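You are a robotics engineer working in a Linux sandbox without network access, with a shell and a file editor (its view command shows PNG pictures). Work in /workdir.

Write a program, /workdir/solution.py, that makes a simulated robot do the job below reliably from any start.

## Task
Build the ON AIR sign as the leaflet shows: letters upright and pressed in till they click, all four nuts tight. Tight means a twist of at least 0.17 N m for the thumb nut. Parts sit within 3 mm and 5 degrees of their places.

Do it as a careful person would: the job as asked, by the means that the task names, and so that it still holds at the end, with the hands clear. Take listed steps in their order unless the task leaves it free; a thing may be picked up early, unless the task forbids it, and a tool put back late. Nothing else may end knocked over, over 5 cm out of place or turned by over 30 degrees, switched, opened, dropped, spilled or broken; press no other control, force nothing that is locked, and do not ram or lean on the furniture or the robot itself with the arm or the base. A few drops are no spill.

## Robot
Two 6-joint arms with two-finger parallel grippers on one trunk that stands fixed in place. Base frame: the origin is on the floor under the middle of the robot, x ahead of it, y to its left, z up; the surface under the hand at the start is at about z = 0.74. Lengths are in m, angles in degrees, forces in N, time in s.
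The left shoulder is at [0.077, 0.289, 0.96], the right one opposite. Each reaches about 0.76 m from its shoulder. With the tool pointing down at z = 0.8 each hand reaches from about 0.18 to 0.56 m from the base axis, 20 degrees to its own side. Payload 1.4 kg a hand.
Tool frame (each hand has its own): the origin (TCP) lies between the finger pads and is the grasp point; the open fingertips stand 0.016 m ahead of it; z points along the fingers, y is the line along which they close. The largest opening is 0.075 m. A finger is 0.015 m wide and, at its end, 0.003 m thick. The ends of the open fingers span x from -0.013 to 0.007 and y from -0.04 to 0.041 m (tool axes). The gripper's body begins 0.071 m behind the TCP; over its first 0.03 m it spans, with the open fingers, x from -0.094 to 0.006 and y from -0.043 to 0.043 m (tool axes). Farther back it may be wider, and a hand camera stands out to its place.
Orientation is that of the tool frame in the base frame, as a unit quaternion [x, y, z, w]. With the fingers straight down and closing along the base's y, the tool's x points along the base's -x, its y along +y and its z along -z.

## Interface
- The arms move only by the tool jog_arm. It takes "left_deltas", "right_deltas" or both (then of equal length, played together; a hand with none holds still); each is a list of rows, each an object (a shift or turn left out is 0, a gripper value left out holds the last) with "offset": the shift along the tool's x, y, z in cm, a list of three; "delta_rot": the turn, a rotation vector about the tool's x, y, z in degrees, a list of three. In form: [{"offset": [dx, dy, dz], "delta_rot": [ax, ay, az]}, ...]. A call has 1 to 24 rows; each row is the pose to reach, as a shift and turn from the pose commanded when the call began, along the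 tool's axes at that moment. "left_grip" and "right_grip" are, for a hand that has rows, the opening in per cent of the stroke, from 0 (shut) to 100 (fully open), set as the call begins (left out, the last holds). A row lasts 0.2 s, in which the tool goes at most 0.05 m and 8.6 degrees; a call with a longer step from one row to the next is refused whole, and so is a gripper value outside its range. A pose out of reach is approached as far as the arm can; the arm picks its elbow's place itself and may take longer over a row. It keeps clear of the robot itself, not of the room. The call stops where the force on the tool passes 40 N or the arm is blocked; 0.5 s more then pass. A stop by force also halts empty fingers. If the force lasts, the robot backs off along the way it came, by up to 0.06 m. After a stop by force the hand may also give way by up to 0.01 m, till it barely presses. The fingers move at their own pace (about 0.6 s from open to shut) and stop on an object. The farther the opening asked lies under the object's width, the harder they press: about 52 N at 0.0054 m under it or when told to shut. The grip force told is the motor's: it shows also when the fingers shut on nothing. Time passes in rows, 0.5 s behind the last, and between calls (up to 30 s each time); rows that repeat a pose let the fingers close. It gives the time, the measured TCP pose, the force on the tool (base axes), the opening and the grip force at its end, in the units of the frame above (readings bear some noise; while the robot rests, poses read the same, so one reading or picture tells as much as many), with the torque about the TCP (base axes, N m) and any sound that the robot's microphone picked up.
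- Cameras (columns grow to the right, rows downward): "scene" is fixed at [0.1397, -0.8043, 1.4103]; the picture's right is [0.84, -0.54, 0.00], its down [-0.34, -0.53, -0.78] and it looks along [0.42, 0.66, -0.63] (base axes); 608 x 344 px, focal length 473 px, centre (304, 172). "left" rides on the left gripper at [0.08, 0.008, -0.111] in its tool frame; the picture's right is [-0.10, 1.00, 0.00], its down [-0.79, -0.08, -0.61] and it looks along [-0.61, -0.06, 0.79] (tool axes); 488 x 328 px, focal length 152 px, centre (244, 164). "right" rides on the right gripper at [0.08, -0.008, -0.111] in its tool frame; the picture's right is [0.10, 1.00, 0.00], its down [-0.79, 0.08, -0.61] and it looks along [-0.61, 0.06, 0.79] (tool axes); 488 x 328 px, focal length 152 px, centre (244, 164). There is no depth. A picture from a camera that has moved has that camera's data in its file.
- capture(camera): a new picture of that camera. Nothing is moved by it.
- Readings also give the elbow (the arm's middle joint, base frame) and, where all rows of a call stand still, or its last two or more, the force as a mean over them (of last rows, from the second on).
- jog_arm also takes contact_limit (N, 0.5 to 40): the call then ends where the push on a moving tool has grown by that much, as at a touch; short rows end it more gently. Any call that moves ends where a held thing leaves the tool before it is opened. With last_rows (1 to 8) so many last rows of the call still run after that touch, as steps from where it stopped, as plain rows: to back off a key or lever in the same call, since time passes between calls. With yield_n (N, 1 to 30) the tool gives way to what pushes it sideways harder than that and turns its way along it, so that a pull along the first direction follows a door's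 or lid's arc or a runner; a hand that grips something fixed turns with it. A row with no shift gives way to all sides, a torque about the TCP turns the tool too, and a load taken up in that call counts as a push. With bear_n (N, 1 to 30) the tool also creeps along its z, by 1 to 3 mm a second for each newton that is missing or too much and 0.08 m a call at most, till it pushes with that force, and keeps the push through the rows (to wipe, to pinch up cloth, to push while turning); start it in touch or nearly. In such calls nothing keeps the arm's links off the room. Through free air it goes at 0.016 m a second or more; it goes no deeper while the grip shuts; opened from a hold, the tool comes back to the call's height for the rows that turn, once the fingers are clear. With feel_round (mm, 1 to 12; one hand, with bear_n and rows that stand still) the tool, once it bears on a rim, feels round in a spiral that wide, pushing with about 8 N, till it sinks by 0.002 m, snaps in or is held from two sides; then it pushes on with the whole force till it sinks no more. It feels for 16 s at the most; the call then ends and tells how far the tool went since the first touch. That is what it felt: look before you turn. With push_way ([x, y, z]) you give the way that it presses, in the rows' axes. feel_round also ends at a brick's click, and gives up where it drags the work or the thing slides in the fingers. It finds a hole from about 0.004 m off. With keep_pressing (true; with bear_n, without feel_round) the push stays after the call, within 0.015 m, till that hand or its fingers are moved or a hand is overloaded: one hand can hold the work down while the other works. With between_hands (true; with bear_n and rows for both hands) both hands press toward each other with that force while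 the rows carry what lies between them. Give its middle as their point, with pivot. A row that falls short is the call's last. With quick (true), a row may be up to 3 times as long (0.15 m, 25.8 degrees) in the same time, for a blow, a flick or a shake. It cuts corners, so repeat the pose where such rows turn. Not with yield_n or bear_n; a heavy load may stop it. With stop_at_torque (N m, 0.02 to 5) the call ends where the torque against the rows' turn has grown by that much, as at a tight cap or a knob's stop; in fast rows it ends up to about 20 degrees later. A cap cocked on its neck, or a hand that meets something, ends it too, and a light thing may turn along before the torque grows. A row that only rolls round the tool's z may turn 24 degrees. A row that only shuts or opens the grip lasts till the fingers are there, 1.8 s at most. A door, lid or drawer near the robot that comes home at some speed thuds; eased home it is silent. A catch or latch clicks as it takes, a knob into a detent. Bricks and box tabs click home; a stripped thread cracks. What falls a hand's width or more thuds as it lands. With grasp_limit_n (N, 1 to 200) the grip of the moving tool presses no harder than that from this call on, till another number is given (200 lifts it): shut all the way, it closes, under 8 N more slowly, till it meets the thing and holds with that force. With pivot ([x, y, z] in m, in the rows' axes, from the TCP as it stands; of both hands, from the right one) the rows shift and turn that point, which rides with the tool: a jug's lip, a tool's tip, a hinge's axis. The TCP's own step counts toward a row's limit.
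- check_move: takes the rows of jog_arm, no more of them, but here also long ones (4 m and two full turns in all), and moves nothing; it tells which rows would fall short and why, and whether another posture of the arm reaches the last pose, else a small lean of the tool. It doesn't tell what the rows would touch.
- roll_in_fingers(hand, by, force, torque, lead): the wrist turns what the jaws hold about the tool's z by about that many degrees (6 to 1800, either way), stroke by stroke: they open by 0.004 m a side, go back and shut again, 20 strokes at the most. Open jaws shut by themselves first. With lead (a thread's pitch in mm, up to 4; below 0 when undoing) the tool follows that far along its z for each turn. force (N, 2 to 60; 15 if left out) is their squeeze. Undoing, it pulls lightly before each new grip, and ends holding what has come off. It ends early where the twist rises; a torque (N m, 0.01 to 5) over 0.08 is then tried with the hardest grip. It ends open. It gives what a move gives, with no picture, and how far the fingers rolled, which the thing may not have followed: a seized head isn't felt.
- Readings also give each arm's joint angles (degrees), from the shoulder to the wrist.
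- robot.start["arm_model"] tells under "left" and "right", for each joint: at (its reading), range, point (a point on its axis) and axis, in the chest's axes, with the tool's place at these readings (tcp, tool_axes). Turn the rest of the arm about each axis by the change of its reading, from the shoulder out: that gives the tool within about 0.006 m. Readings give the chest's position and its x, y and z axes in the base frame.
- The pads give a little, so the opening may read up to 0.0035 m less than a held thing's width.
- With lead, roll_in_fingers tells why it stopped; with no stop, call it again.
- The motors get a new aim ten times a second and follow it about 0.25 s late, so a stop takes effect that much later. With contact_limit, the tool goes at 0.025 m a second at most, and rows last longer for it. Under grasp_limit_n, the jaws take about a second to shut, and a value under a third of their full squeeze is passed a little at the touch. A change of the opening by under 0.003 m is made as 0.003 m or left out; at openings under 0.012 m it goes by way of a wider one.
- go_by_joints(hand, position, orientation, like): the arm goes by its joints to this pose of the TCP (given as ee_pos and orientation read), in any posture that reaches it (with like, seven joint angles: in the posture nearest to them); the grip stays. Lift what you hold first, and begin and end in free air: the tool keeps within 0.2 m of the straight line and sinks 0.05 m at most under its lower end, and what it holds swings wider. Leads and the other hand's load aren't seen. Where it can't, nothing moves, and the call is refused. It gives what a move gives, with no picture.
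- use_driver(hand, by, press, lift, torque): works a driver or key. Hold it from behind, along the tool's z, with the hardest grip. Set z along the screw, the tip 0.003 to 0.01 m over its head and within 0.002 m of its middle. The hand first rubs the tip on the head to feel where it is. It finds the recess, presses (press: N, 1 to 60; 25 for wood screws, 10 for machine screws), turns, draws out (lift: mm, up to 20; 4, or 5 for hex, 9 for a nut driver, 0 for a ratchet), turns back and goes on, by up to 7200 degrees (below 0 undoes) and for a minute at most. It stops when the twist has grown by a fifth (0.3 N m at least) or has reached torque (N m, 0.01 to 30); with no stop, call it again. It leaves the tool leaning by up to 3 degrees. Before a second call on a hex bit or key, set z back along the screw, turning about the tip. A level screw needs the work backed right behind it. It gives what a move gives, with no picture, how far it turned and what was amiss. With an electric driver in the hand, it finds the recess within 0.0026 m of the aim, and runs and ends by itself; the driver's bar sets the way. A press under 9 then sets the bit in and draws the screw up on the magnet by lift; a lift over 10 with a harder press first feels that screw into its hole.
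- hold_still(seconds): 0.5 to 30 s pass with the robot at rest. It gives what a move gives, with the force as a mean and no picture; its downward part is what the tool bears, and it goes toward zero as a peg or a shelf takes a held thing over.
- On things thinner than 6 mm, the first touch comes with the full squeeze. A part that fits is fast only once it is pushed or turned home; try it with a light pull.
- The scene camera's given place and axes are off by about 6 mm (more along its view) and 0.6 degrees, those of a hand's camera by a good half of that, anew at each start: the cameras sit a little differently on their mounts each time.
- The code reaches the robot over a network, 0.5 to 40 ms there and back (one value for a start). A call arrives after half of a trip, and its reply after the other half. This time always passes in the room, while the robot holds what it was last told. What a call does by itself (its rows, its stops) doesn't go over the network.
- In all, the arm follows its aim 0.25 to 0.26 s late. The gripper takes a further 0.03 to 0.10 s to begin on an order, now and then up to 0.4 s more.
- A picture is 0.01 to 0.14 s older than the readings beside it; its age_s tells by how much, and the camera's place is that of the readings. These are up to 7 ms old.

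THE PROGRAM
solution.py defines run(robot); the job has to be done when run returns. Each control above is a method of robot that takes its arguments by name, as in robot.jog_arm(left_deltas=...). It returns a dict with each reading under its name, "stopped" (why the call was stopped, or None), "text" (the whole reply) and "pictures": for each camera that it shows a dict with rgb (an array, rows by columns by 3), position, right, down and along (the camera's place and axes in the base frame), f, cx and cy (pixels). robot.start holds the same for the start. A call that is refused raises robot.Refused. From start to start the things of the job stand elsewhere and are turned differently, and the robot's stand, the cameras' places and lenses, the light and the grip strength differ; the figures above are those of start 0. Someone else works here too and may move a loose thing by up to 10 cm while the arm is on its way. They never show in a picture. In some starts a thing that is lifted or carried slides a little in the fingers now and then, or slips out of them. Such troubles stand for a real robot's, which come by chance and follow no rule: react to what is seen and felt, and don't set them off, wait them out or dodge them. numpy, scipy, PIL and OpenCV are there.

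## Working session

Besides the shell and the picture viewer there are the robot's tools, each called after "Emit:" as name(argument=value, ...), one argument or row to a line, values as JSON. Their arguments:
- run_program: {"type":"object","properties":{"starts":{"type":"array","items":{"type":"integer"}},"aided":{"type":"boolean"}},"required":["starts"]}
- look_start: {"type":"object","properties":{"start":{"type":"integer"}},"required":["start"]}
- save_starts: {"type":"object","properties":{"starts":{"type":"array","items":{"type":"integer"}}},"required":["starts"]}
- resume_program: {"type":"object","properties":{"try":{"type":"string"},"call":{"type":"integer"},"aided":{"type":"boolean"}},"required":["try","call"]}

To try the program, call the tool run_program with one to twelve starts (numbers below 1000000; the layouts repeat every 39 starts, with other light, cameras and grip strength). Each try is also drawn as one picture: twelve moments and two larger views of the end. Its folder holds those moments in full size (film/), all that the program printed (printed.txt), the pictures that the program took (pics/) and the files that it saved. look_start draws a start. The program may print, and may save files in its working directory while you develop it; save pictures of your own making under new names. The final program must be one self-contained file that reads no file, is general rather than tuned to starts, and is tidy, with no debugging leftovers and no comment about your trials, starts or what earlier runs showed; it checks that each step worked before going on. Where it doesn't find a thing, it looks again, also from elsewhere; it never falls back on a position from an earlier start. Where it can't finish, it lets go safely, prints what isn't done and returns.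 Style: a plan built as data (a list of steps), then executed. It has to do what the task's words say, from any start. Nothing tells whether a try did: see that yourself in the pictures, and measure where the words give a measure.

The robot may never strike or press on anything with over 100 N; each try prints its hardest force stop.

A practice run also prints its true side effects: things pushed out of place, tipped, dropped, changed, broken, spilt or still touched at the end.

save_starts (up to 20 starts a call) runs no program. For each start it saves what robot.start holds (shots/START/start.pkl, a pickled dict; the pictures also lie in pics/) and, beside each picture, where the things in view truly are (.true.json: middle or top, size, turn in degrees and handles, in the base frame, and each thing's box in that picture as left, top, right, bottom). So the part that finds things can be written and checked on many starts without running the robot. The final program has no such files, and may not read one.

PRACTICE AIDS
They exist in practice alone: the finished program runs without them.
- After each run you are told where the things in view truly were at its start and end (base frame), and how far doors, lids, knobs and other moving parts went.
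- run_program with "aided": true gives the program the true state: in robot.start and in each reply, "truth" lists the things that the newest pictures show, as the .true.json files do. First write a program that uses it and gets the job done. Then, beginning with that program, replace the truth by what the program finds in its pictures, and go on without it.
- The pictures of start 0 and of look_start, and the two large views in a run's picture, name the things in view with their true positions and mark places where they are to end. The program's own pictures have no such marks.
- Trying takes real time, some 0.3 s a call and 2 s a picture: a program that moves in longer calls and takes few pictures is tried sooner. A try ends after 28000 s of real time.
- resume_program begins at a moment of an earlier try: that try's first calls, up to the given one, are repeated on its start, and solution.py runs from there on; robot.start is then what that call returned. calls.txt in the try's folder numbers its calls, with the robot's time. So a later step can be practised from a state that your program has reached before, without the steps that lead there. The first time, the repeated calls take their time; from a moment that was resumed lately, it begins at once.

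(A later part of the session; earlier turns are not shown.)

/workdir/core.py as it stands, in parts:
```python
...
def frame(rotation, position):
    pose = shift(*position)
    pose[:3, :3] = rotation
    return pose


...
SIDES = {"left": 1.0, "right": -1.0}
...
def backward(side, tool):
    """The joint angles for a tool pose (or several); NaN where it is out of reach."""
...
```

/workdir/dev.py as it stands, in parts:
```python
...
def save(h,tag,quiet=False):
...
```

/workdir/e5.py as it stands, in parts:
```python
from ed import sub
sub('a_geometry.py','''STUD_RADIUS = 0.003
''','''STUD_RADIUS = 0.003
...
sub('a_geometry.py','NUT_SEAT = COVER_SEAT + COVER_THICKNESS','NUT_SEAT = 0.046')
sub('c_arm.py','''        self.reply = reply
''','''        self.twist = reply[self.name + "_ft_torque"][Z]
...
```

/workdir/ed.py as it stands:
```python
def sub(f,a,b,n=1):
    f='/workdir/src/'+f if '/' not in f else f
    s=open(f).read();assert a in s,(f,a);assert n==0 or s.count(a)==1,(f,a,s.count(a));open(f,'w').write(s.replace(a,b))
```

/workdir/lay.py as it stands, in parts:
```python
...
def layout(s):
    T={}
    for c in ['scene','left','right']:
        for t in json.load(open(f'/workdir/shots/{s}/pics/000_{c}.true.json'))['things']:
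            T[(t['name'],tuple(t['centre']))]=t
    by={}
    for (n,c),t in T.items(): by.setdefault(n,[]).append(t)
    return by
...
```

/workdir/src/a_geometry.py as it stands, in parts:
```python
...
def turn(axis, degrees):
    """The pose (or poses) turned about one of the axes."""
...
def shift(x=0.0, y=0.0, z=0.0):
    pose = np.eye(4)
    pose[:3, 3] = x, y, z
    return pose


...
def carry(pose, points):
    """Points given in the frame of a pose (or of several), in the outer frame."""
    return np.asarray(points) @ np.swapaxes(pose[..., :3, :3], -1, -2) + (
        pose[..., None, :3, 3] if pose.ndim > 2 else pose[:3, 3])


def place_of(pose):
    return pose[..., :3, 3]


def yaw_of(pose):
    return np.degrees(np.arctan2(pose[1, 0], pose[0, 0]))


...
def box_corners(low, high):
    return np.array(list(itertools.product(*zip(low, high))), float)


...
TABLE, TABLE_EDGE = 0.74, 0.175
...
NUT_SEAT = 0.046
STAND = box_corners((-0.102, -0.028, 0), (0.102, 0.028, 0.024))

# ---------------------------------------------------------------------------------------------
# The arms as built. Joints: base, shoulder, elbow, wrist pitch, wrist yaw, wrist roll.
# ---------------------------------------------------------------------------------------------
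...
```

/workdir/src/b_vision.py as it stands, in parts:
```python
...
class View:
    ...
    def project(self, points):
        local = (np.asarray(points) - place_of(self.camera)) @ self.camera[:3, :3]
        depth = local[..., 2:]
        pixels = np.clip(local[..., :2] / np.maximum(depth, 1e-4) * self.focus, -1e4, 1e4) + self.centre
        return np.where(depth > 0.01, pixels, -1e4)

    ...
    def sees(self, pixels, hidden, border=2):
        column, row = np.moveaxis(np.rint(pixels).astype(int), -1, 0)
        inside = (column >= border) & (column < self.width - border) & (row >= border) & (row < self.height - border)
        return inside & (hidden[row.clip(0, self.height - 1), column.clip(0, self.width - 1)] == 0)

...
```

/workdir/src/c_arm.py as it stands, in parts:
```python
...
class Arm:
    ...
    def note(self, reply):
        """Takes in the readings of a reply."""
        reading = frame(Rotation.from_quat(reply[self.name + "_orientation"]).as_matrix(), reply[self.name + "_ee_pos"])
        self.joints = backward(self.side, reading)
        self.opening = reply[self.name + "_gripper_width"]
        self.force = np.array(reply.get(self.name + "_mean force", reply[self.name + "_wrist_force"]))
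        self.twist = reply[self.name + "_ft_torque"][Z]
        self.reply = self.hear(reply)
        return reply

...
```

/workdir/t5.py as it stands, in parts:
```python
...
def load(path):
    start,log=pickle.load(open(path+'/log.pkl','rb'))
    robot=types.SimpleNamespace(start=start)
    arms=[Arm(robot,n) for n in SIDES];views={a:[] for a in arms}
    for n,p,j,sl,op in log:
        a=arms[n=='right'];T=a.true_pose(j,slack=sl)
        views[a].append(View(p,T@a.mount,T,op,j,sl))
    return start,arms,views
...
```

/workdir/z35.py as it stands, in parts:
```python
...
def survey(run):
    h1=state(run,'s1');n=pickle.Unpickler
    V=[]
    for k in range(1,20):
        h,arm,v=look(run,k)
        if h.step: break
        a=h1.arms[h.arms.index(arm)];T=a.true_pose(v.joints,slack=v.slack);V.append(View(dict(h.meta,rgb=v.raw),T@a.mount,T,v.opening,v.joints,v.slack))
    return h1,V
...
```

```bash
cd /workdir; cat sim.py dev.py xr.py xs.py xc.py rp.py st.sh sl.sh; ls; ls runs 2>/dev/null | tail -30
```

```text
"""offline Hands from a true layout"""
from core import *
from lay import layout
import types
np.set_printoptions(precision=1,suppress=True,linewidth=220)
NAMES=dict(zip('ONAIR',['red letter tile','orange letter tile','yellow letter tile','green letter tile','blue letter tile']))|{'sleeve':'spacer sleeve','nut':'thumb nut'}
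def P(t): return shift(*t['centre'][:2],TABLE)@turn(Z,t['yaw'])
def hands(s):
    st={}
    for n in SIDES: st|={n+'_orientation':[0,1,0,0],n+'_ee_pos':[.3,.3*SIDES[n],.95],n+'_gripper_width':.075,n+'_wrist_force':[0,0,0],n+'_ft_torque':[0,0,0]}
    h=Hands(types.SimpleNamespace(start=st));b=h.bench;L=layout(s)
    for a in h.arms: a.joints=lookout(a,*LOOKOUTS[0])
    b.case=P(L['sign case'][0]);b.stand=P(L['clear cover'][0])
    b.loose=[Part(k,P(t),1,2) for k,n in NAMES.items() for t in L[n]]
    b.depth=max([p.pose[0,3] for p in b.loose]+[carry(b.stand,COVER)[:,0].max()])
    b.bare=np.mgrid[.2:.7:.02,-.55:.55:.02].reshape(2,-1).T
    return h
def before_cover(h):
    b=h.bench;b.loose=[p for p in b.loose if p.kind=='nut']
    b.fitted=[Part(k,shift(x,0,POCKET_FLOOR)) for k,x in POCKETS.items()]+[Part('sleeve',shift(*xy,CASE_TOP)) for xy in STUDS]
    return h
import pickle,time,os,sys,traceback
np.set_printoptions(precision=2,suppress=True,linewidth=220)
LOG=open('log.txt','w');os.makedirs('ck',exist_ok=True)
def say(*a):
    print(*a,file=LOG,flush=True)
class Spy:
    """counts calls, logs replies"""
    def __init__(s,robot): s.r=robot;s.n=0;s.shots=0;s.hands=None;s.start=robot.start;s.Refused=robot.Refused;s.truth=robot.start.get('truth')
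    def __getattr__(s,k):
        if k.startswith('__') or k=='r': raise AttributeError(k)
        f=getattr(s.r,k)
        def g(**kw):
            r=f(**kw);s.n+=1
            if r.get('truth'): s.truth=r['truth']
            t=r['text']
            if k!='capture':
                h=kw.get('hand') or ('left' if 'left_deltas' in kw else 'right')
                o={a:b for a,b in kw.items() if 'deltas' not in a and a not in('hand','push_way')}
                head=' | '.join(l for l in t.split('\n') if not l.startswith(('time_s','left_','right_','chest ','stops so far','left joints allow','right joints allow')))
                say(f'  #{s.n} {r["time_s"]:.1f} {k[:4]} {h[0]} n={len(kw.get(h+"_deltas",[]))}',o or '',1000*np.array(r[h+'_ee_pos']),'F',r.get(h+'_mean force',r[h+'_wrist_force']),'w',r[h+'_gripper_width'],'T',r[h+'_ft_torque'][2],head[:400])
            else:
                s.shots+=1;say(f'  #{s.n} capture {s.shots}')
                if s.hands: s.hands.truth=s.truth;s.hands.cam=kw['camera'];s.hands.meta={k:v for k,v in r['pictures'][kw['camera']].items() if k!='rgb'};save(s.hands,s.shots,True)
            return r
        return g
def save(h,tag,quiet=False):
    r=h.robot;h.robot=None
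    for a in h.arms: a.robot=None
    class P(pickle.Pickler):
        def persistent_id(s,o): return o.__name__ if isinstance(o,type) and globals().get(o.__name__) is o and o.__module__==Hands.__module__ else None
    with open(f'ck/{tag}.pkl','wb') as f: P(f).dump((r.n,h))
    if not quiet: say('CHECKPOINT',tag,r.n)
    h.robot=r
    for a in h.arms: a.robot=r
def restore(robot,path):
    import pickle as pk
    class U(pk.Unpickler):
        def persistent_load(s,n): return globals()[n]
    n,h=U(open(path,'rb')).load();robot.n=n;h.robot=robot
    for a in h.arms: a.robot=robot
    robot.hands=h
    return h
def mm(T): 
    s=as_step(T);return np.r_[1000*s[:3],s[3:]]
NAMES=dict(zip('ONAIR',['red','orange','yellow','green','blue']))|{'sleeve':'spacer','nut':'thumb','case':'sign case','cover':'clear cover'}
def true(robot,kind): return [(t['centre'],t['yaw'],t['tilt'],t['foot_top_z']) for t in robot.truth or [] if t['name'].startswith(NAMES[kind])]
def traced(cls,name,show):
    f=getattr(cls,name)
    def g(*a,**k):
        t=time.time();r=f(*a,**k)
        try: say(name.upper(),show(r,*a),'(%.1fs)'%(time.time()-t))
        except Exception as e: say(name,'show failed',repr(e))
        return r
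    setattr(cls,name,g)
def _way(r,h,part,*a): return (part.kind,place_of(part.pose)[:2],round(float(r[0]),1))+((r[1].name,r[2].pitch,r[2].width,place_of(r[3])[:2]) if r[1] else ())
traced(Hands,'relay_way',_way)
def _look(r,h,arm):
    o=[] if r[1] is h.bench.case else ['case',mm(inverse(h.bench.case)@r[1])[[0,1,2,5]]]
    if arm.load:
        T=arm.tool@arm.load.pose;o+=['held',arm.load.kind,1000*place_of(arm.load.pose),'in case',mm(inverse(r[1])@T)[:3],'lean %.1f'%lean_of(T)]
        tr=true(h.robot,arm.load.kind);tc=true(h.robot,'case')
        if tr and tc:
            C=shift(*tc[0][0][:2],TABLE)@turn(Z,yaw_of(r[1]));t=min(tr,key=lambda t:norm(np.array(t[0])-place_of(T)))
            o+=['true',1000*carry(inverse(C),[*t[0][:2],t[3][0]]),t[2]]
    return ' '.join(map(str,o))
traced(Hands,'look',_look)
traced(Hands,'pick',lambda r,h,arm,part,hold:(arm.name,part.kind,hold.pitch,hold.width,mm(hold.pose@arm.load.pose)))
def _touch(r,d,*a):
    arm=d.arm;m=inverse(d.goal)@arm.tool;e=1000*(carry(arm.tool,d.points)-carry(d.goal,d.points)).mean(0)
    return '%s %s h %.1f toolxy %s yaw %.1f rock %.1f elbow %.0f'%(arm.name,arm.load and arm.load.kind,1000*r,e[:2]@arm.tool[:2,:2],as_step(m)[5],d.rock,arm.joints[2])
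traced(Descent,'touch',_touch)
traced(Descent,'alight',lambda r,d,tol,height=0.0:(r,1000*d.arm.miss(d.pose(height,d.rock),d.points)))
traced(Hands,'lower',lambda r,h,arm,seat,lip:mm(inverse(h.bench.case@seat)@arm.tool@arm.load.pose))
traced(Hands,'drag_way',lambda r,h,part:(part.kind,place_of(part.pose)[:2])+((r[0].name,'tilt %.0f'%(180-lean_of(r[1])),1000*r[2][:2]) if r else ()))
traced(Hands,'take',lambda r,h,d,part,pose,hold:(d.arm.name,part.kind,hold.pitch,1000*place_of(pose),'lean %.0f'%lean_of(pose)))
traced(Bench,'see_strays',lambda r,b,views:[(p.kind,1000*place_of(p.pose),'lean %.0f'%lean_of(p.pose)) for p in b.loose if p.astray])
T0=time.time();_co=carry_out
def carry_out(hands,step):
    i=PLAN.index(step);say('=====STEP',i,step.title,'cpu %.0f'%time.process_time(),'real %.0f'%(time.time()-T0),'sim',max(a.reply['time_s'] for a in hands.arms));hands.step=i;save(hands,f's{i}')
    try: return _co(hands,step)
    except Exception: say(traceback.format_exc());raise
_sbi=Setback.__init__
def _sb(self,*a): _sbi(self,*a);say('SETBACK',*a,'<',' '.join(f.name for f in traceback.extract_stack()[-6:-1]))
Setback.__init__=_sb
_rec=Hands.recover
def _recover(h): save(h,f'r{h.robot.n}');_rec(h);say('RECOVERED',[(p.kind,np.round(1000*place_of(p.pose)[:2]).astype(int).tolist(),p.sightings) for p in h.bench.loose])
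Hands.recover=_recover
_ts=turn_stroke
def turn_stroke(arm,tools,twists,by_feel):
    n=len(twists);r=_ts(arm,tools,twists,by_feel);say('STROKE',len(tools),r,twists[n:],'miss',1000*arm.miss(tools[r]));return r
_run=run
_H=Hands.__init__
def _init(h,robot): _H(h,robot);robot.hands=h
Hands.__init__=_init
def run(robot): _run(Spy(robot))
def go_on(robot,path,step=None,fix=None,until=99,recover=False):
    robot=Spy(robot);h=restore(robot,'/workdir/runs/'+path+'.pkl')
    if fix: fix(h)
    if recover: h.recover()
    for s in PLAN[h.step if step is None else step:until]:
        if not carry_out(h,s): print('FAILED',s.title);break
    h.withdraw()
_tn=tighten_nut
def tighten_nut(hands,nut,free_turn):
    a,t=turning_way(hands,nut);say('TURNING',a.name,len(t),'pitch %.0f'%(180-lean_of(t[0])))
    if lean_of(t[0])<178: _tn(hands,nut,free_turn)
def ctrue(robot):
    c=true(robot,'case');t=true(robot,'cover');st=[(x['centre'],x['yaw'],x['tilt']) for x in robot.truth or [] if x['name']=='cover stand']
    return ('TRUE cover',t[0] if t else '','case',c[0][:2] if c else '', st)
_sc=see_cover
def see_cover(hands,arm,expected):
    r=_sc(hands,arm,expected);say('COVER',arm.name,mm(r),'holes z',1000*(carry(r,HOLES)[:,2]-COVER_SEAT),*ctrue(hands.robot));return r
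_tw=taking_way
def taking_way(hands):
    r=_tw(hands);say('COVERWAY',r[0].name,mm(r[1]),r[2]);return r
"""replay: h,arm,view=look(run,k)"""
import pickle,glob,core,dbg,numpy as np,cv2
from core import *
from PIL import Image
class U(pickle.Unpickler):
    def persistent_load(s,n): return getattr(core,n)
def state(run,tag): return U(open(f'/workdir/runs/{run}/ck/{tag}.pkl','rb')).load()[1]
def look(run,k):
    h=state(run,k);f=[x for x in sorted(glob.glob(f'/workdir/runs/{run}/pics/*.png'),key=lambda x:int(x.split('/')[-1].split('_')[0])) if '/000_' not in x][k-1-len(glob.glob(f'/workdir/runs/{run}/ck/[0-9]*.pkl'))]
    arm=h.arms[h.cam=='right'];p=dict(h.meta,rgb=np.array(Image.open(f).convert('RGB')))
    v=View(p,arm.tool@arm.mount,arm.tool,arm.opening,arm.joints,arm.slack);v.raw=p["rgb"]
    return h,arm,v
def mm(T):
    s=as_step(T);return np.r_[1000*s[:3],s[3:]]
#!/bin/bash
# st.sh N : step summary of the last N runs
for R in $(ls -d runs/* | tail -${1:-1}); do echo "## $R $(stat -c %y $R/solution.py | cut -c12-16)..$(stat -c %y $R/log.txt | cut -c12-16)"; grep "=====\|SETBACK\|DRAG_WAY\|COVERWAY\|SEE_STRAYS \[(\|TURNING\|Error\|stopped\|thud\|crack" $R/log.txt | sed 's/=====STEP \([0-9]*\) .*/[\1]/; s/ [0-9.]* jog_.*stopped/ stopped/; s/; the commanded.*//; s/carry_out //g; s/ g / /g; s/run //g; s/([0-9.]*s)//; s/array//g; s/SETBACK/!/; s/ in row [0-9]*//' | tr -s ' ' | cut -c1-170 | tr '\n' ' '; echo; done
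#!/bin/bash
# sl.sh run from to : log between two calls
R=runs/$1; [ -d $R ] || R=$(ls -d runs/$1* | tail -1)
awk -v a=$2 -v b=$3 '/^  #/{n=substr($1,2)+0} n>=a&&n<=b' $R/log.txt | sed "s/{'grasp_limit_n': \([0-9]*\), '[a-z]*_grip': \([0-9]*\)[^}]*}/G\1,\2/; s/ jog_//; s/; the commanded.*//; s/carry_out //g; s/ T [-0-9.]*//; s/([0-9.]*s)//" | tr -s ' ' | awk '/capture/{printf "(pic %s) ",$3;next}{print}' | cut -c1-${4:-200}
D.pkl
FE.pkl
R.pkl
S.pkl
__pycache__
a1.py
build.py
c0.py
c1.py
c2.py
c3.py
c4.py
c5.py
c6.py
c7.py
c8.py
c9.py
cl.sh
core.py
dbg.py
dev.py
ds.py
e1.py
e2.py
e3.py
e4.py
e5.py
e6.py
ed.py
f1.py
g0.py
g1.py
g2.py
g3.py
g4.py
g5.py
g6.py
k0.py
kin.py
lay.py
lg.sh
mkshots.py
mont.py
n1.py
n2.py
pic.py
pics
pk.py
pk2.py
q1.py
q2.py
q3.py
q4.py
r1.py
r2.py
r3.py
r4.py
r5.py
rp.py
runs
s0.py
shots
sim.py
sl.sh
solution.py
src
src_052
src_054
st.sh
start0
t1.py
t2.py
t3.py
t4.py
t5.py
t6.py
tab.py
v
x1.py
x2.py
x3.py
x4.py
x5.py
x6.py
x7.py
x8.py
x9.py
xc.py
xl.py
xr.py
xs.py
y1.py
z1.py
z10.py
z11.py
z12.py
z13.py
z14.py
z15.py
z16.py
z17.py
z18.py
z19.py
z2.py
z20.py
z21.py
z22.py
z23.py
z24.py
z25.py
z26.py
z27.py
z28.py
z29.py
z3.py
z30.py
z31.py
z32.py
z33.py
z34.py
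z35.py
z36.py
z4.py
z5.py
z6.py
z7.py
z8.py
z9.py
049_start4
050_start4
051_start4
052_start2
052_start21
052_start3
052_start6
053_start2
053_start21
053_start3
054_start2
054_start21
054_start3
054_start5
054_start6
054_start7
054_start8
054_start9
055_start9
056_start48
056_start9
057_start9
059_start11
059_start14
059_start15
059_start2
059_start5
059_start7
059_start8
059_start9
```

```bash
cd /workdir; cat z36.py lay.py pk2.py build.py; python3 -c "
from core import *
import pickle
s=pickle.load(open('shots/0/start.pkl','rb'))
for n in SIDES:
    print(backward(SIDES[n],frame(Rotation.from_quat(s[n+'_orientation']).as_matrix(),s[n+'_ee_pos'])),s[n+'_joint angles'])
"; python3 -c "
from lay import layout
print(layout(5).keys())"
```

```text
from z35 import *
ims=[]
for run,x,yaw in (('059_start2',.572,2.2),('059_start5',.599,2.5),('059_start7',.675,9),('059_start8',.614,7.9),('059_start15',.675,-6.3),('054_start21',.745,-2.7)):
    h,V=survey(run);cell=.002
    y,u=np.meshgrid(np.arange(.6,-.6,-cell),np.arange(0.42,-0.04,-cell))
    P=carry(shift(x,0,TABLE)@turn(Z,yaw)@turn(Y,30),np.stack([0*y,y,u],-1));L=[]
    for v in V:
        px=v.project(P).astype(np.float32);m=v.sees(px,v.gripper);L.append(np.where(m[...,None],cv2.remap(v.rgb,px,None,cv2.INTER_LINEAR),np.nan))
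    im=(np.nan_to_num(np.nanmedian(L,0)).clip(0,1.3)*190).astype(np.uint8);im[:,::50,1:]=0;im[10::50,:,1:]=0;ims.append(im)
Image.fromarray(np.vstack([np.hstack(ims[i:i+2]) for i in (0,2,4)])).save('v/a.png')
import json,numpy as np
def layout(s):
    T={}
    for c in ['scene','left','right']:
        for t in json.load(open(f'/workdir/shots/{s}/pics/000_{c}.true.json'))['things']:
            T[(t['name'],tuple(t['centre']))]=t
    by={}
    for (n,c),t in T.items(): by.setdefault(n,[]).append(t)
    return by
if __name__=='__main__':
  B={'L':np.array([.06,.3]),'R':np.array([.06,-.3])}
  def rr(p): return np.linalg.norm(np.array(p[:2])-B['L']),np.linalg.norm(np.array(p[:2])-B['R'])
  f=lambda p:'%2.0f/%2.0f'%tuple(100*x for x in rr(p))
  m=lambda p:'%2.0f%s'%(100*min(rr(p)),'LR'[int(np.argmin(rr(p)))])
  for s in range(39):
    by=layout(s);c=by['sign case'][0];a=np.radians(c['yaw']);u=np.array([np.cos(a),np.sin(a)]);v=np.array([-u[1],u[0]]);C=np.array(c['centre'][:2])
    print('%2d'%s,'%4.0f'%c['yaw'],'pock',' '.join(f(C+u*x) for x in[-.117,-.067,.017,.067,.117]),'| stud',' '.join(m(C+u*x+v*y) for x in[-.163,.163] for y in[-.038,.038]),'| tile',' '.join(m(by[k+' letter tile'][0]['centre']) for k in['red','orange','yellow','green','blue']),'| slv',' '.join(m(t['centre']) for t in by['spacer sleeve']),'| nut',' '.join(m(t['centre']) for t in by['thumb nut']),'| cov',f(by['clear cover'][0]['centre']))
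"""offset (nudge+miss, tool axes) at each peck; last = success"""
import sys,glob,re,numpy as np,core
np.set_printoptions(precision=1,suppress=True,linewidth=200)
S={};F={}
for R in sorted(sum([glob.glob('runs/'+p) for p in sys.argv[1:]],[])):
    cur=[]
    for l in open(R+'/log.txt'):
        if l.startswith('PICK'): cur=[]
        if l.startswith('TOUCH') and ' None ' not in l:
            w=l.replace('[',' ').replace(']',' ').split();cur.append((w[1],w[2],float(w[6]),float(w[7]),float(w[9])))
        if l.startswith('LOWER') and len(cur)>1:
            o=np.array([c[2:] for c in cur[1:]]);o[:,:2]+=1000*core.NUDGES[:len(o)];k=cur[-1][1] if len(cur[-1][1])>1 else 'tile'
            S.setdefault((k,cur[-1][0]),[]).append(o[-1]);F.setdefault(k,[]).extend(o[:-1]-o[-1])
for k in sorted(S):
    A=np.array(S[k]);print(k,len(A),'mean',A.mean(0),'sd',A.std(0));print('   ',' '.join('(%.1f %.1f)'%tuple(a[:2]) for a in A))
for k in F:
    d=np.linalg.norm(np.array(F[k])[:,:2],axis=1);print(k,'dist of failures from success',np.sort(d))
import glob,sys
src=''.join(open(f).read() for f in sorted(glob.glob('/workdir/src/*.py')))
open('/workdir/core.py','w').write(src)
if len(sys.argv)>1:
    open('/workdir/solution.py','w').write(src+(''.join('\n\n'+open(f).read() for f in sys.argv[1:]) if sys.argv[1]!='final' else ''))
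    import subprocess,tempfile
    with tempfile.TemporaryDirectory() as d: print(subprocess.run([sys.executable,'-c','import runpy;runpy.run_path("/workdir/solution.py")["run"];print("import ok")'],cwd=d,capture_output=True,text=True,stderr=None) if 0 else subprocess.getoutput(f'cd {d} && {sys.executable} -c \'import runpy;runpy.run_path("/workdir/solution.py")["run"];print("import ok")\' 2>&1 | tail -4'))
[33.45631017 19.45461609 85.70298304 74.43175191 89.58433792 33.22861693] [33.4, 19.5, 0.0, 85.7, 74.4, 89.5, 33.2]
[19.10395818 17.53120049 88.38456115 73.60938007 89.6793957  19.10528675] [19.1, 17.6, 0.0, 88.3, 73.7, 89.6, 19.1]
dict_keys(['sign case', 'spacer sleeve', 'clear cover', 'red letter tile', 'orange letter tile', 'yellow letter tile', 'green letter tile', 'blue letter tile', 'thumb nut', 'cover stand'])
```

View /workdir/start0/pics/000_scene.png

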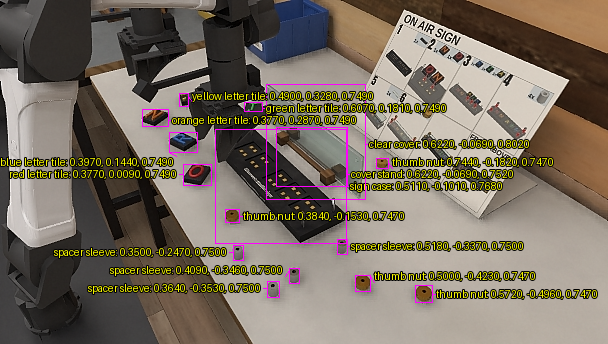

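```bash
cd /workdir; cp -r src src_059; cat > e7.py <<'EOF'
from ed import sub
sub('c_arm.py','''        self.joints = backward(self.side, reading)
''','''        joints = backward(self.side, reading)
        self.joints = joints if np.isfinite(joints).all() else np.delete(reply[self.name + "_joint angles"], 2)
''')
sub('a_geometry.py','''STAND = box_corners((-0.102, -0.028, 0), (0.102, 0.028, 0.024))
''','''STAND = box_corners((-0.102, -0.028, 0), (0.102, 0.028, 0.024))
LEAFLET = box_corners((0, -0.21, 0), (0.02, 0.21, 0.3))
LEAFLET_LEAN = 30
''')
open('src/b_vision.py','a').write('''

def find_leaflet(views, nearest):
    """The pose of the leaflet's leaning board, from where the views agree on its print and show it white.
    Its foot is taken to lie beyond `nearest`."""
    def board(x, yaw):
        return shift(x, 0, TABLE) @ turn(Z, yaw) @ turn(Y, LEAFLET_LEAN)

    def drawn(pose, heights):
        for view in views:
            pixels = view.project(carry(pose, np.stack(np.broadcast_arrays(0, across, heights[:, None]), axis=-1))).astype(np.float32)
            yield cv2.remap(view.rgb, pixels, None, cv2.INTER_LINEAR).min(axis=2), view.sees(pixels, view.gripper)

    def agreement(place):
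        layers, seen = (np.array(part) for part in zip(*drawn(board(*place), np.arange(0, 0.16, 0.004))))
        details = seen * np.clip([cv2.GaussianBlur(layer, (0, 0), 1.2) - cv2.GaussianBlur(layer, (0, 0), 4) for layer in layers], -0.1, 0.1)
        return ((details.sum(axis=0) ** 2 - (details ** 2).sum(axis=0)) / np.maximum(seen.sum(axis=0), 1)).mean()

    across = np.arange(-0.6, 0.6, 0.004)
    x, yaw = max(itertools.product(np.arange(nearest, 0.9, 0.012), (-7, 0, 7)), key=agreement)
    pose = board(*max(itertools.product(x + np.arange(-0.016, 0.017, 0.004), yaw + np.arange(-6, 7, 2)), key=agreement))
    layers, seen = (np.array(part) for part in zip(*drawn(pose, np.arange(0.05, 0.28, 0.004))))
    white = (np.clip(layers - 0.45, -0.15, 0.15) * seen).sum(axis=(0, 1)) / np.maximum(seen.sum(axis=(0, 1)), 1)
    return pose @ shift(y=across[ndimage.uniform_filter1d(white, round(np.ptp(LEAFLET[:, 1]) / 0.004)).argmax()])
''')
EOF
python3 e7.py; python3 build.py; cat > z37.py <<'EOF'
from z35 import *
import time
ims=[]
for run in sys.argv[1:]:
    h,V=survey(run);t=time.time();T=find_leaflet(V,h.bench.stand[0,3]-.03);t=time.time()-t;cell=.003
    print(run,place_of(T)[:2],'%.1f'%yaw_of(T),'stand',place_of(h.bench.stand)[:2],'%.1fs'%t,flush=True)
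    y,u=np.meshgrid(np.arange(.33,-.33,-cell),np.arange(0.36,-0.04,-cell))
    P=carry(T,np.stack([0*y,y,u],-1));L=[]
    for v in V:
        px=v.project(P).astype(np.float32);m=v.sees(px,v.gripper);L.append(np.where(m[...,None],cv2.remap(v.rgb,px,None,cv2.INTER_LINEAR),np.nan))
    im=(np.nan_to_num(np.nanmedian(L,0)).clip(0,1.3)*190).astype(np.uint8);im[:,[40,180],1:]=0;im[[20,120],:,1:]=0;ims.append(im)
while len(ims)%5: ims.append(0*ims[0])
Image.fromarray(np.vstack([np.hstack(ims[i:i+5]) for i in range(0,len(ims),5)])).save('v/a.png')
EOF
ls -d runs/*/ck/s1.pkl | cut -d/ -f2 | tr '\n' ' '; python3 z37.py 059_start{2,5,7,8,9,11,14,15} 054_start{21,3,6} 056_start48 2>&1 | grep -v Warn | tail -20
```

```text
034_start4 052_start2 052_start21 052_start3 052_start6 053_start2 053_start21 053_start3 054_start2 054_start21 054_start3 054_start5 054_start6 054_start7 054_start8 054_start9 059_start11 059_start14 059_start15 059_start2 059_start5 059_start7 059_start8 059_start9 059_start7 [ 0.705 -0.198] 9.0 stand [0.58  0.001] 3.7s
  im=(np.nan_to_num(np.nanmedian(L,0)).clip(0,1.3)*190).astype(np.uint8);im[:,[40,180],1:]=0;im[[20,120],:,1:]=0;ims.append(im)
059_start8 [ 0.651 -0.245] 9.0 stand [0.514 0.015] 4.0s
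059_start9 [ 0.728 -0.26 ] 0.0 stand [ 0.598 -0.163] 3.4s
059_start11 [ 0.701 -0.192] 2.0 stand [ 0.536 -0.053] 3.8s
059_start14 [ 0.739 -0.14 ] 2.0 stand [ 0.609 -0.029] 3.4s
059_start15 [ 0.655 -0.167] -7.0 stand [ 0.566 -0.035] 3.7s
054_start21 [ 0.745 -0.12 ] -2.0 stand [0.659 0.054] 3.2s
054_start3 [ 0.656 -0.056] 5.0 stand [ 0.533 -0.001] 4.0s
054_start6 [ 0.764 -0.192] 2.0 stand [0.655 0.034] 3.3s
Traceback (most recent call last):
  File "/workdir/z37.py", line 5, in <module>
    h,V=survey(run);t=time.time();T=find_leaflet(V,h.bench.stand[0,3]-.03);t=time.time()-t;cell=.003
        ~~~~~~^^^^^
  File "/workdir/z35.py", line 6, in survey
    h1=state(run,'s1');n=pickle.Unpickler
  File "/workdir/rp.py", line 7, in state
    def state(run,tag): return U(open(f'/workdir/runs/{run}/ck/{tag}.pkl','rb')).load()[1]
                                 ~~~~^^^^^^^^^^^^^^^^^^^^^^^^^^^^^^^^^^^^^^^^^^
FileNotFoundError: [Errno 2] No such file or directory: '/workdir/runs/056_start48/ck/s1.pkl'
```

```bash
cd /workdir; python3 z37.py 059_start{2,5,7,8,9,11,14,15} 054_start{21,3,6,2,5,7,8} 2>&1 | grep -v "Warn\|im=" | tail -20
```

```text
059_start2 [ 0.584 -0.291] 4.0 stand [ 0.462 -0.105] 4.5s
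059_start5 [ 0.613 -0.224] 2.0 stand [ 0.476 -0.087] 4.4s
059_start7 [ 0.705 -0.198] 9.0 stand [0.58  0.001] 3.7s
059_start8 [ 0.651 -0.245] 9.0 stand [0.514 0.015] 4.1s
059_start9 [ 0.728 -0.26 ] 0.0 stand [ 0.598 -0.163] 3.5s
059_start11 [ 0.701 -0.192] 2.0 stand [ 0.536 -0.053] 3.8s
059_start14 [ 0.739 -0.14 ] 2.0 stand [ 0.609 -0.029] 3.4s
059_start15 [ 0.655 -0.167] -7.0 stand [ 0.566 -0.035] 3.8s
054_start21 [ 0.745 -0.12 ] -2.0 stand [0.659 0.054] 3.3s
054_start3 [ 0.656 -0.056] 5.0 stand [ 0.533 -0.001] 4.1s
054_start6 [ 0.764 -0.192] 2.0 stand [0.655 0.034] 3.4s
054_start2 [ 0.585 -0.288] 2.0 stand [ 0.461 -0.105] 4.4s
054_start5 [ 0.612 -0.224] 2.0 stand [ 0.474 -0.087] 4.4s
054_start7 [ 0.705 -0.194] 9.0 stand [0.58  0.003] 3.7s
054_start8 [ 0.652 -0.237] 9.0 stand [0.512 0.019] 4.2s
```

View /workdir/v/a.png

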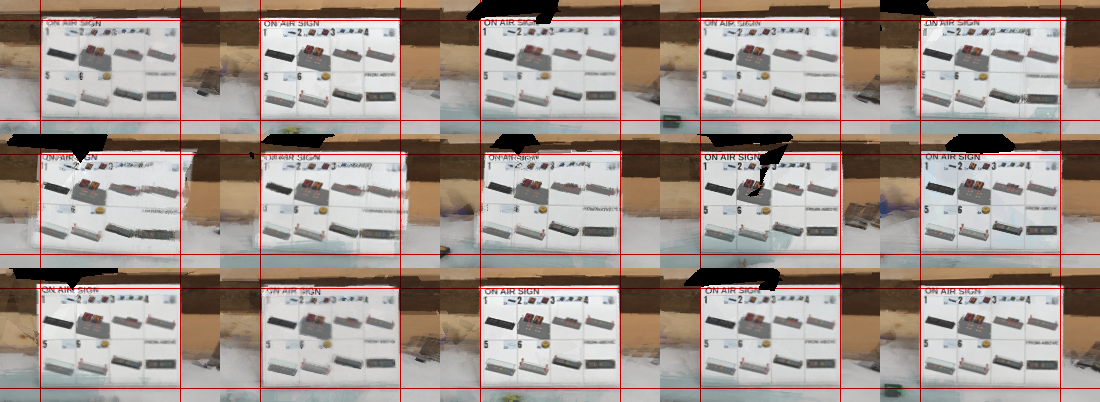

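```bash
cd /workdir; ./st.sh 8 | cut -c1-2200
```

```text
## runs/059_start11 03:23..03:38
[0] [1] [2] [3] [4] [5] [6] ! the sleeve is not on its stud < fit_sleeve [7] [8] [9] [10] COVERWAY left [-40. -46.72 0. 29.58 110.4 110.4 ] 4 [11] TURNING left 21 pitch 0 [12] TURNING left 21 pitch 0 [13]  #523 stopped (right hand): the held thing left the tool ! the arm was stopped on its way < fit_nut lower travel go  #562 stopped (right hand): the held thing left the tool ! the arm was stopped on its way < fit_nut lower travel go TURNING right 13 pitch 0 [14] TURNING right 21 pitch 0 
## runs/059_start14 03:23..03:27
[0] [1] [2]  raise LinAlgError("SVD did not converge") numpy.linalg.LinAlgError: SVD did not converge 
## runs/059_start15 03:24..03:35
[0] [1] [2] [3] [4] [5] [6] [7] [8] [9] [10] COVERWAY right [ 20. -46.72 0. -87.75 -23.51 23.51] 4 ! the cover cannot be laid so < fit_cover_on_studs lay_cover way ! the cover cannot be laid so < fit_cover_on_studs lay_cover way ! the cover cannot be laid so < fit_cover_on_studs lay_cover way ! the cover cannot be laid so < fit_cover_on_studs lay_cover way ! the cover cannot be laid so < fit_cover_on_studs lay_cover way ! the cover cannot be laid so < fit_cover_on_studs lay_cover way ! the cover cannot be laid so < fit_cover_on_studs lay_cover way ! the cover cannot be laid so < fit_cover_on_studs lay_cover way 
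## runs/059_start2 03:24..03:40
[0] [1] [2] [3] [4] [5] [6] ! the sleeve is not on its stud < fit_sleeve [7] ! the sleeve is not where it was < fit_sleeve fetch pick find [8] [9] [10] COVERWAY right [ 40. -45.72 0. -87.75 23.51 -23.51] 4 [11] ! the nut does not go onto its place < fit_nut lower TURNING left 21 pitch 0 [12] TURNING left 21 pitch 0 [13] TURNING right 21 pitch 0 [14] TURNING right 21 pitch 0 
## runs/059_start5 03:24..03:39
[0] [1] [2] [3] ! a finger came down on something beside the A < fit_letter fetch pick ! a finger came down on something beside the A < fit_letter fetch pick ! a finger came down on something beside the A < fit_letter fetch pick  #202 stopped (right hand): the arm was blocked ! the arm was stopped on its way < _recover recover withdraw rest go [4] [5] ! the R is not where it was < fit_letter fetch pick find [6] ! the sleeve is not on its stud < fit_sleeve [7] ! the sleeve is not on its stud < fit_sleeve [8] ! the sleeve is not where it was < fit_sleeve fetch pick find [9] ! no sleeve is to be seen < fit_sleeve fetch sure_parts [10] COVERWAY left [ 0. -46.72 0. 29.58 110.4 110.4 ] 0 ! the cover has been moved < fit_cover_on_studs take_cover COVERWAY right [ 0. -46. 0. -90. -0. -0.] 0 ! the cover is not where it was < fit_cover_on_studs take_cover COVERWAY right [ 20. -46. 0. -90. -0. -0.] 0 ! the cover cannot be laid so < fit_cover_on_studs lay_cover way ! the cover cannot be laid so < fit_cover_on_studs lay_cover way ! the cover cannot be laid so < fit_cover_on_studs lay_cover way ! the cover cannot be laid so < fit_cover_on_studs lay_cover way ! the cover cannot be laid so < fit_cover_on_studs lay_cover way ! the cover cannot be laid so < fit_cover_on_studs lay_cover way 
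## runs/059_start7 03:24..03:37
[0] [1] [2] [3] [4] [5]  #305 stopped (right hand): the arm was blocked (hand on something outside) ! the R has not clicked < fit_letter SEE_STRAYS [('R', ([447.29, -74.05, 756. ]), 'lean 4')]  [6] [7] [8] [9] ! the sleeve is not where it was < fit_sleeve fetch pick find [10] COVERWAY right [ 20. -46.72 0. -87.75 -23.51 23.51] 12 [11] TURNING left 21 pitch 0 [12] TURNING left 21 pitch 0 [13] ! the nut is not where it was < fit_nut fetch pick find TURNING right 21 pitch 0 [14] TURNING right 21 pitch 0 
## runs/059_start8 03:23..03:39
[0] [1] [2] [3] [4]  #193 stopped (left hand): the force on the tool passed its limit at 40 N (the readings are from after the stop) ! the arm was stopped on its way down < touch alight go DRAG_WAY ('I', ([0.59, 0.05]))  ! no I can be reached < fit_letter fetch ! the I is not where it was < fit_letter fetch pick find ! the I is not where it was < fit_letter fetch pick find ! the I is not where it was < fit_letter fetch pick find [5] [6] ! the sleeve is not on its stud < fit_sleeve [7] [8] [9] [10] COVERWAY left [-20. -47.03 0. 20.53 116.4 116.4 ] 0 [11] TURNING left 21 pitch 0 [12] TURNING left 21 pitch 0 [13] TURNING right 21 pitch 0 [14] TURNING right 21 pitch 0 
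## runs/059_start9 03:23..03:37
[0] [1] [2] [3] [4] [5] [6] [7] [8] [9] [10] COVERWAY right [ 0. -46.78 0. -89.75 -7.85 7.85] 12 [11] TURNING left 21 pitch 0 [12] TURNING left 21 pitch 0 [13] TURNING right 21 pitch 0 [14] ! no nut is to be seen < fit_nut fetch sure_parts  #574 stopped (right hand): the held thing left the tool ! the arm was stopped on its way < fit_nut lower travel go TURNING right 21 pitch 0 
```

```bash
cd /workdir; grep -n "SETBACK\|=====\|RECOVERED" runs/059_start8/log.txt | sed -n 5,16p | cut -c1-330; ./sl.sh 059_start8 186 262 170
```

```text
260:=====STEP 4 press in the letter I cpu 30 real 253 sim 298.2
273:SETBACK the arm was stopped on its way down < g touch g alight go
316:RECOVERED [('R', [421, 191], 13), ('sleeve', [228, -37], 10), ('nut', [280, -59], 12), ('I', [602, 58], 1), ('sleeve', [415, -293], 10), ('nut', [269, -258], 6), ('nut', [200, -108], 7), ('sleeve', [592, -250], 10), ('sleeve', [518, -409], 9), ('nut', [334, -425], 5), ('I', [587, 52], 8), ('sleeve', [189, -574], 1)]
319:SETBACK no I can be reached < run carry_out carry_out fit_letter fetch
360:RECOVERED [('R', [423, 191], 17), ('sleeve', [226, -37], 13), ('nut', [280, -58], 18), ('sleeve', [415, -293], 13), ('nut', [269, -257], 9), ('nut', [200, -107], 10), ('sleeve', [591, -245], 13), ('sleeve', [520, -406], 10), ('nut', [335, -422], 8), ('I', [586, 54], 15), ('sleeve', [190, -552], 1)]
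365:SETBACK the I is not where it was < fit_letter fetch g pick find
408:RECOVERED [('R', [422, 191], 21), ('sleeve', [228, -36], 17), ('nut', [280, -58], 2), ('sleeve', [416, -290], 17), ('nut', [270, -256], 11), ('nut', [199, -108], 13), ('sleeve', [591, -246], 18), ('sleeve', [520, -407], 12), ('nut', [335, -423], 11), ('I', [585, 53], 3), ('sleeve', [193, -518], 1)]
413:SETBACK the I is not where it was < fit_letter fetch g pick find
456:RECOVERED [('R', [419, 191], 27), ('sleeve', [228, -36], 20), ('nut', [278, -56], 6), ('sleeve', [416, -289], 20), ('nut', [269, -256], 13), ('nut', [200, -107], 15), ('sleeve', [592, -249], 22), ('sleeve', [520, -408], 14), ('nut', [335, -422], 12), ('sleeve', [193, -518], 1), ('I', [584, 54], 6), ('I', [594, 83], 1)]
461:SETBACK the I is not where it was < fit_letter fetch g pick find
504:RECOVERED [('R', [419, 191], 4), ('sleeve', [228, -36], 23), ('nut', [280, -57], 10), ('sleeve', [417, -287], 25), ('nut', [271, -254], 15), ('nut', [200, -107], 17), ('sleeve', [594, -245], 27), ('sleeve', [521, -404], 16), ('nut', [337, -417], 15), ('I', [586, 55], 5), ('sleeve', [194, -545], 1)]
590:=====STEP 5 press in the letter R cpu 98 real 528 sim 691.7
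 #186 302.1 r n=14 [ 278.4 -421.8 927.7] F [1.89, -0.81, 0.09] w 0.0 
 #187 306.5 l n=19 [581.1 39.1 798.1] F [-3.1, 0.5, -0.1] w 0.0572 
 #188 307.8 l n=1 G200,80 [589.2 36.2 811. ] F [0.08, -0.2, 0.05] w 0.0601 
(pic 39) LOOK case [ 1.07 4.89 1.38 -0.28] 
 #190 310.0 l n=4 [599. 36.6 840.3] F [-1.07, 0.14, -0.8] w 0.0601 
(pic 40) LOOK case [ 0.01 1.01 1.25 -0.08] 
 #192 312.2 l n=4 [608.5 37.1 795.9] F [-7.0, 2.7, -0.3] w 0.0601 
 #193 313.7 l n=6 [590.8 40.2 769.9] F [5.0, 0.1, 1.5] w 0.0601 stopped in row 5 (left hand): the force on the tool passed its limit at 40 N (the readings are from after 
SETBACK the arm was stopped on its way down < g touch g alight go
CHECKPOINT r193 193
 #194 315.4 l n=6 [596.7 39.6 824.9] F [4.7, -2.1, 0.1] w 0.0601 
 #195 319.8 l n=19 [290.6 418.5 931.7] F [1.62, 0.63, 0.42] w 0.0601 
 #196 321.5 l n=6 [267.4 398.5 922.9] F [1.55, 0.53, 0.66] w 0.0601 
(pic 41) LOOK case [ 1.31 -2.53 1.84 0.23] 
 #198 324.0 l n=9 [495.1 397. 921.4] F [-1.49, 0.0, -0.27] w 0.0601 
(pic 42) LOOK 
 #200 326.2 l n=8 [593.9 263.1 929. ] F [-3.06, 0.31, -0.46] w 0.0601 
(pic 43) LOOK 
 #202 328.2 l n=7 [532.9 122.4 936.6] F [-3.43, 0.94, -1.05] w 0.0601 
(pic 44) LOOK case [-1.35 -2.19 0.87 0.05] 
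 #204 331.5 l n=11 [383.6 78.3 917.9] F [1.06, -0.78, 0.29] w 0.0601 
(pic 45) LOOK case [ 0.76 -0.64 0.07 0.15] 
 #206 334.3 l n=11 [394.4 48.4 932. ] F [-2.53, 2.26, -1.07] w 0.0601 
(pic 46) LOOK case [-1.13 -0.46 -0.68 0.25] 
 #208 337.8 l n=14 [292.4 417.9 923.5] F [1.19, 0.43, 0.51] w 0.0601 
 #209 339.5 r n=6 [ 243.9 -465.5 927.9] F [1.33, -1.01, 0.45] w 0.0 
(pic 47) LOOK case [ 1.31 -0.07 -0.38 0.1 ] 
 #211 341.8 r n=8 [ 441.5 -448.4 911.3] F [-2.23, 0.85, -0.57] w 0.0 
(pic 48) LOOK 
 #213 344.8 r n=12 [ 610.8 -344.1 915.5] F [-2.12, 0.44, -0.17] w 0.0 
(pic 49) LOOK 
 #215 347.4 r n=10 [ 503.8 -108.3 920.2] F [-2.72, -0.85, -1.18] w 0.0 
(pic 50) LOOK case [ 0.62 -0.76 0.42 0.02] 
 #217 349.9 r n=9 [ 418.6 -102.4 923.2] F [3.39, 2.1, 0.45] w 0.0 
(pic 51) LOOK case [ 0.04 -0.28 0.47 0.05] 
 #219 353.1 r n=13 [398.4 -93.5 928. ] F [1.85, 1.38, 0.5] w 0.0 
(pic 52) LOOK case [ 0.51 0.04 0.09 -0.19] 
 #221 356.4 r n=13 [ 267.8 -427.8 928.8] F [1.24, -0.44, 0.32] w 0.0 
SEE_STRAYS [] 
RECOVERED [('R', [421, 191], 13), ('sleeve', [228, -37], 10), ('nut', [280, -59], 12), ('I', [602, 58], 1), ('sleeve', [415, -293], 10), ('nut', [269, -258], 6), ('nut', 
RELAY_WAY ('I', array([0.59, 0.05]), inf) 
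DRAG_WAY ('I', array([0.59, 0.05])) 
SETBACK no I can be reached < run fit_letter fetch
CHECKPOINT r221 221
 #222 368.0 l n=6 [319.7 420.5 925.3] F [-1.67, -1.04, -0.6] w 0.0601 
(pic 53) LOOK case [ 0.06 -0.33 -0.2 0.03] 
 #224 371.2 l n=13 [464.5 469.6 921.9] F [-0.33, -0.5, 0.18] w 0.0601 
(pic 54) LOOK 
 #226 373.9 l n=10 [615.7 303.3 930.5] F [-2.87, -0.3, -0.27] w 0.0601 
(pic 55) LOOK 
 #228 376.3 l n=9 [510.3 130.4 936.3] F [2.35, -0.88, 0.71] w 0.0601 
(pic 56) LOOK case [-1.29 -1.41 1.09 -0.08] 
 #230 379.7 l n=14 [413.4 124.9 920.2] F [0.93, -0.43, -0.24] w 0.0601 
(pic 57) LOOK case [2.06 0.07 0.15 0.24] 
 #232 383.8 l n=17 [360.2 57.5 932.3] F [-1.69, 1.79, -0.65] w 0.0601 
(pic 58) LOOK case [-0.59 -1.7 -0.76 -0. ] 
 #234 387.3 l n=14 [284.9 420.1 919.9] F [1.51, 0.44, 0.55] w 0.0601 
 #235 388.6 r n=4 [ 274.5 -438. 927.1] F [-1.32, 0.84, -0.3] w 0.0 
(pic 59) LOOK case [ 0.35 -0.37 -0.59 -0.13] 
 #237 391.1 r n=9 [ 485.7 -451.3 916.2] F [-2.9, 0.93, -0.8] w 0.0 
(pic 60) LOOK 
 #239 393.7 r n=10 [ 590.7 -355.5 912.5] F [2.98, -0.42, 0.36] w 0.0 
(pic 61) LOOK 
 #241 396.5 r n=11 [493.8 -77.3 926. ] F [0.24, 0.29, -0.57] w 0.0 
(pic 62) LOOK case [-0.23 -0.6 0.5 0.13] 
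 #243 400.4 r n=16 [420.9 -61.3 920.6] F [2.4, 1.27, -0.15] w 0.0 
(pic 63) LOOK case [-0.85 -0.22 0.16 0.06] 
 #245 404.6 r n=18 [339.5 -71.6 929.2] F [1.71, 1.18, 0.52] w 0.0 
(pic 64) LOOK case [ 0.49 -0.07 -0.75 -0.3 ] 
 #247 407.9 r n=13 [ 271.6 -428.1 929.7] F [1.45, -0.4, 0.38] w 0.0 
SEE_STRAYS [] 
RECOVERED [('R', [423, 191], 17), ('sleeve', [226, -37], 13), ('nut', [280, -58], 18), ('sleeve', [415, -293], 13), ('nut', [269, -257], 9), ('nut', [200, -107], 10), ('s
RELAY_WAY ('I', array([0.59, 0.05]), 5.9, 'left', 33, 0.042, array([0.26, 0.08])) 
 #248 420.9 l n=17 [589.1 34.1 820.7] F [-4.12, 0.86, -0.58] w 0.0601 
(pic 65) LOOK 
SETBACK the I is not where it was < fit_letter fetch g pick find
CHECKPOINT r249 249
 #250 423.6 l n=6 [588.2 36.3 859.4] F [-4.6, 1.3, 0.7] w 0.0601 
 #251 427.5 l n=17 [291.8 417.7 928.3] F [1.63, 0.39, 0.6] w 0.0601 
 #252 429.1 l n=5 [293.2 405.6 928.1] F [1.35, 0.98, 0.6] w 0.0601 
(pic 66) LOOK case [ 1.49 0.28 -0.08 -0.1 ] 
 #254 431.7 l n=10 [480.8 450.7 913. ] F [-2.48, -1.21, -0.87] w 0.0601 
(pic 67) LOOK 
 #256 434.2 l n=9 [550.9 344.9 928.5] F [1.5, 0.1, 0.05] w 0.0601 
(pic 68) LOOK 
 #258 436.8 l n=10 [520.8 75. 938.7] F [-2.37, 0.78, -0.63] w 0.0601 
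(pic 69) LOOK case [-0.26 0.02 -0.08 0.02] 
 #260 440.0 l n=13 [404.9 41.8 919.5] F [1.56, -1.21, -0.01] w 0.0601 
(pic 70) LOOK case [0.76 0.87 0.27 0.15] 
 #262 443.3 l n=13 [361.5 12.9 932.2] F [-0.27, 0.31, -0.73] w 0.0601 
```

```bash
cd /workdir; cat pic.py; python3 pic.py 059_start8 39 40 65 2>&1 | tail -3
```

```text
"""pic.py run k1 k2 ... -> v/a.png"""
import sys,glob,mont
run=sys.argv[1];fs=[x for x in sorted(glob.glob(f'/workdir/runs/{run}/pics/*.png'),key=lambda x:int(x.split('/')[-1].split('_')[0])) if '/000_' not in x]
fs=fs[-len(glob.glob(f'/workdir/runs/{run}/ck/[0-9]*.pkl')):]
ks=[int(k) for k in sys.argv[2:] if ',' not in k];crop=[tuple(map(int,k.split(','))) for k in sys.argv[2:] if ',' in k]
mont.mont([fs[k-1 if k>0 else k] for k in ks],'/workdir/v/a.png',2 if len(ks)<=4 else 3,(1.3 if len(ks)<=4 else 1) if not crop else 440/(crop[0][2]-crop[0][0]),crop[0] if crop else None)
```

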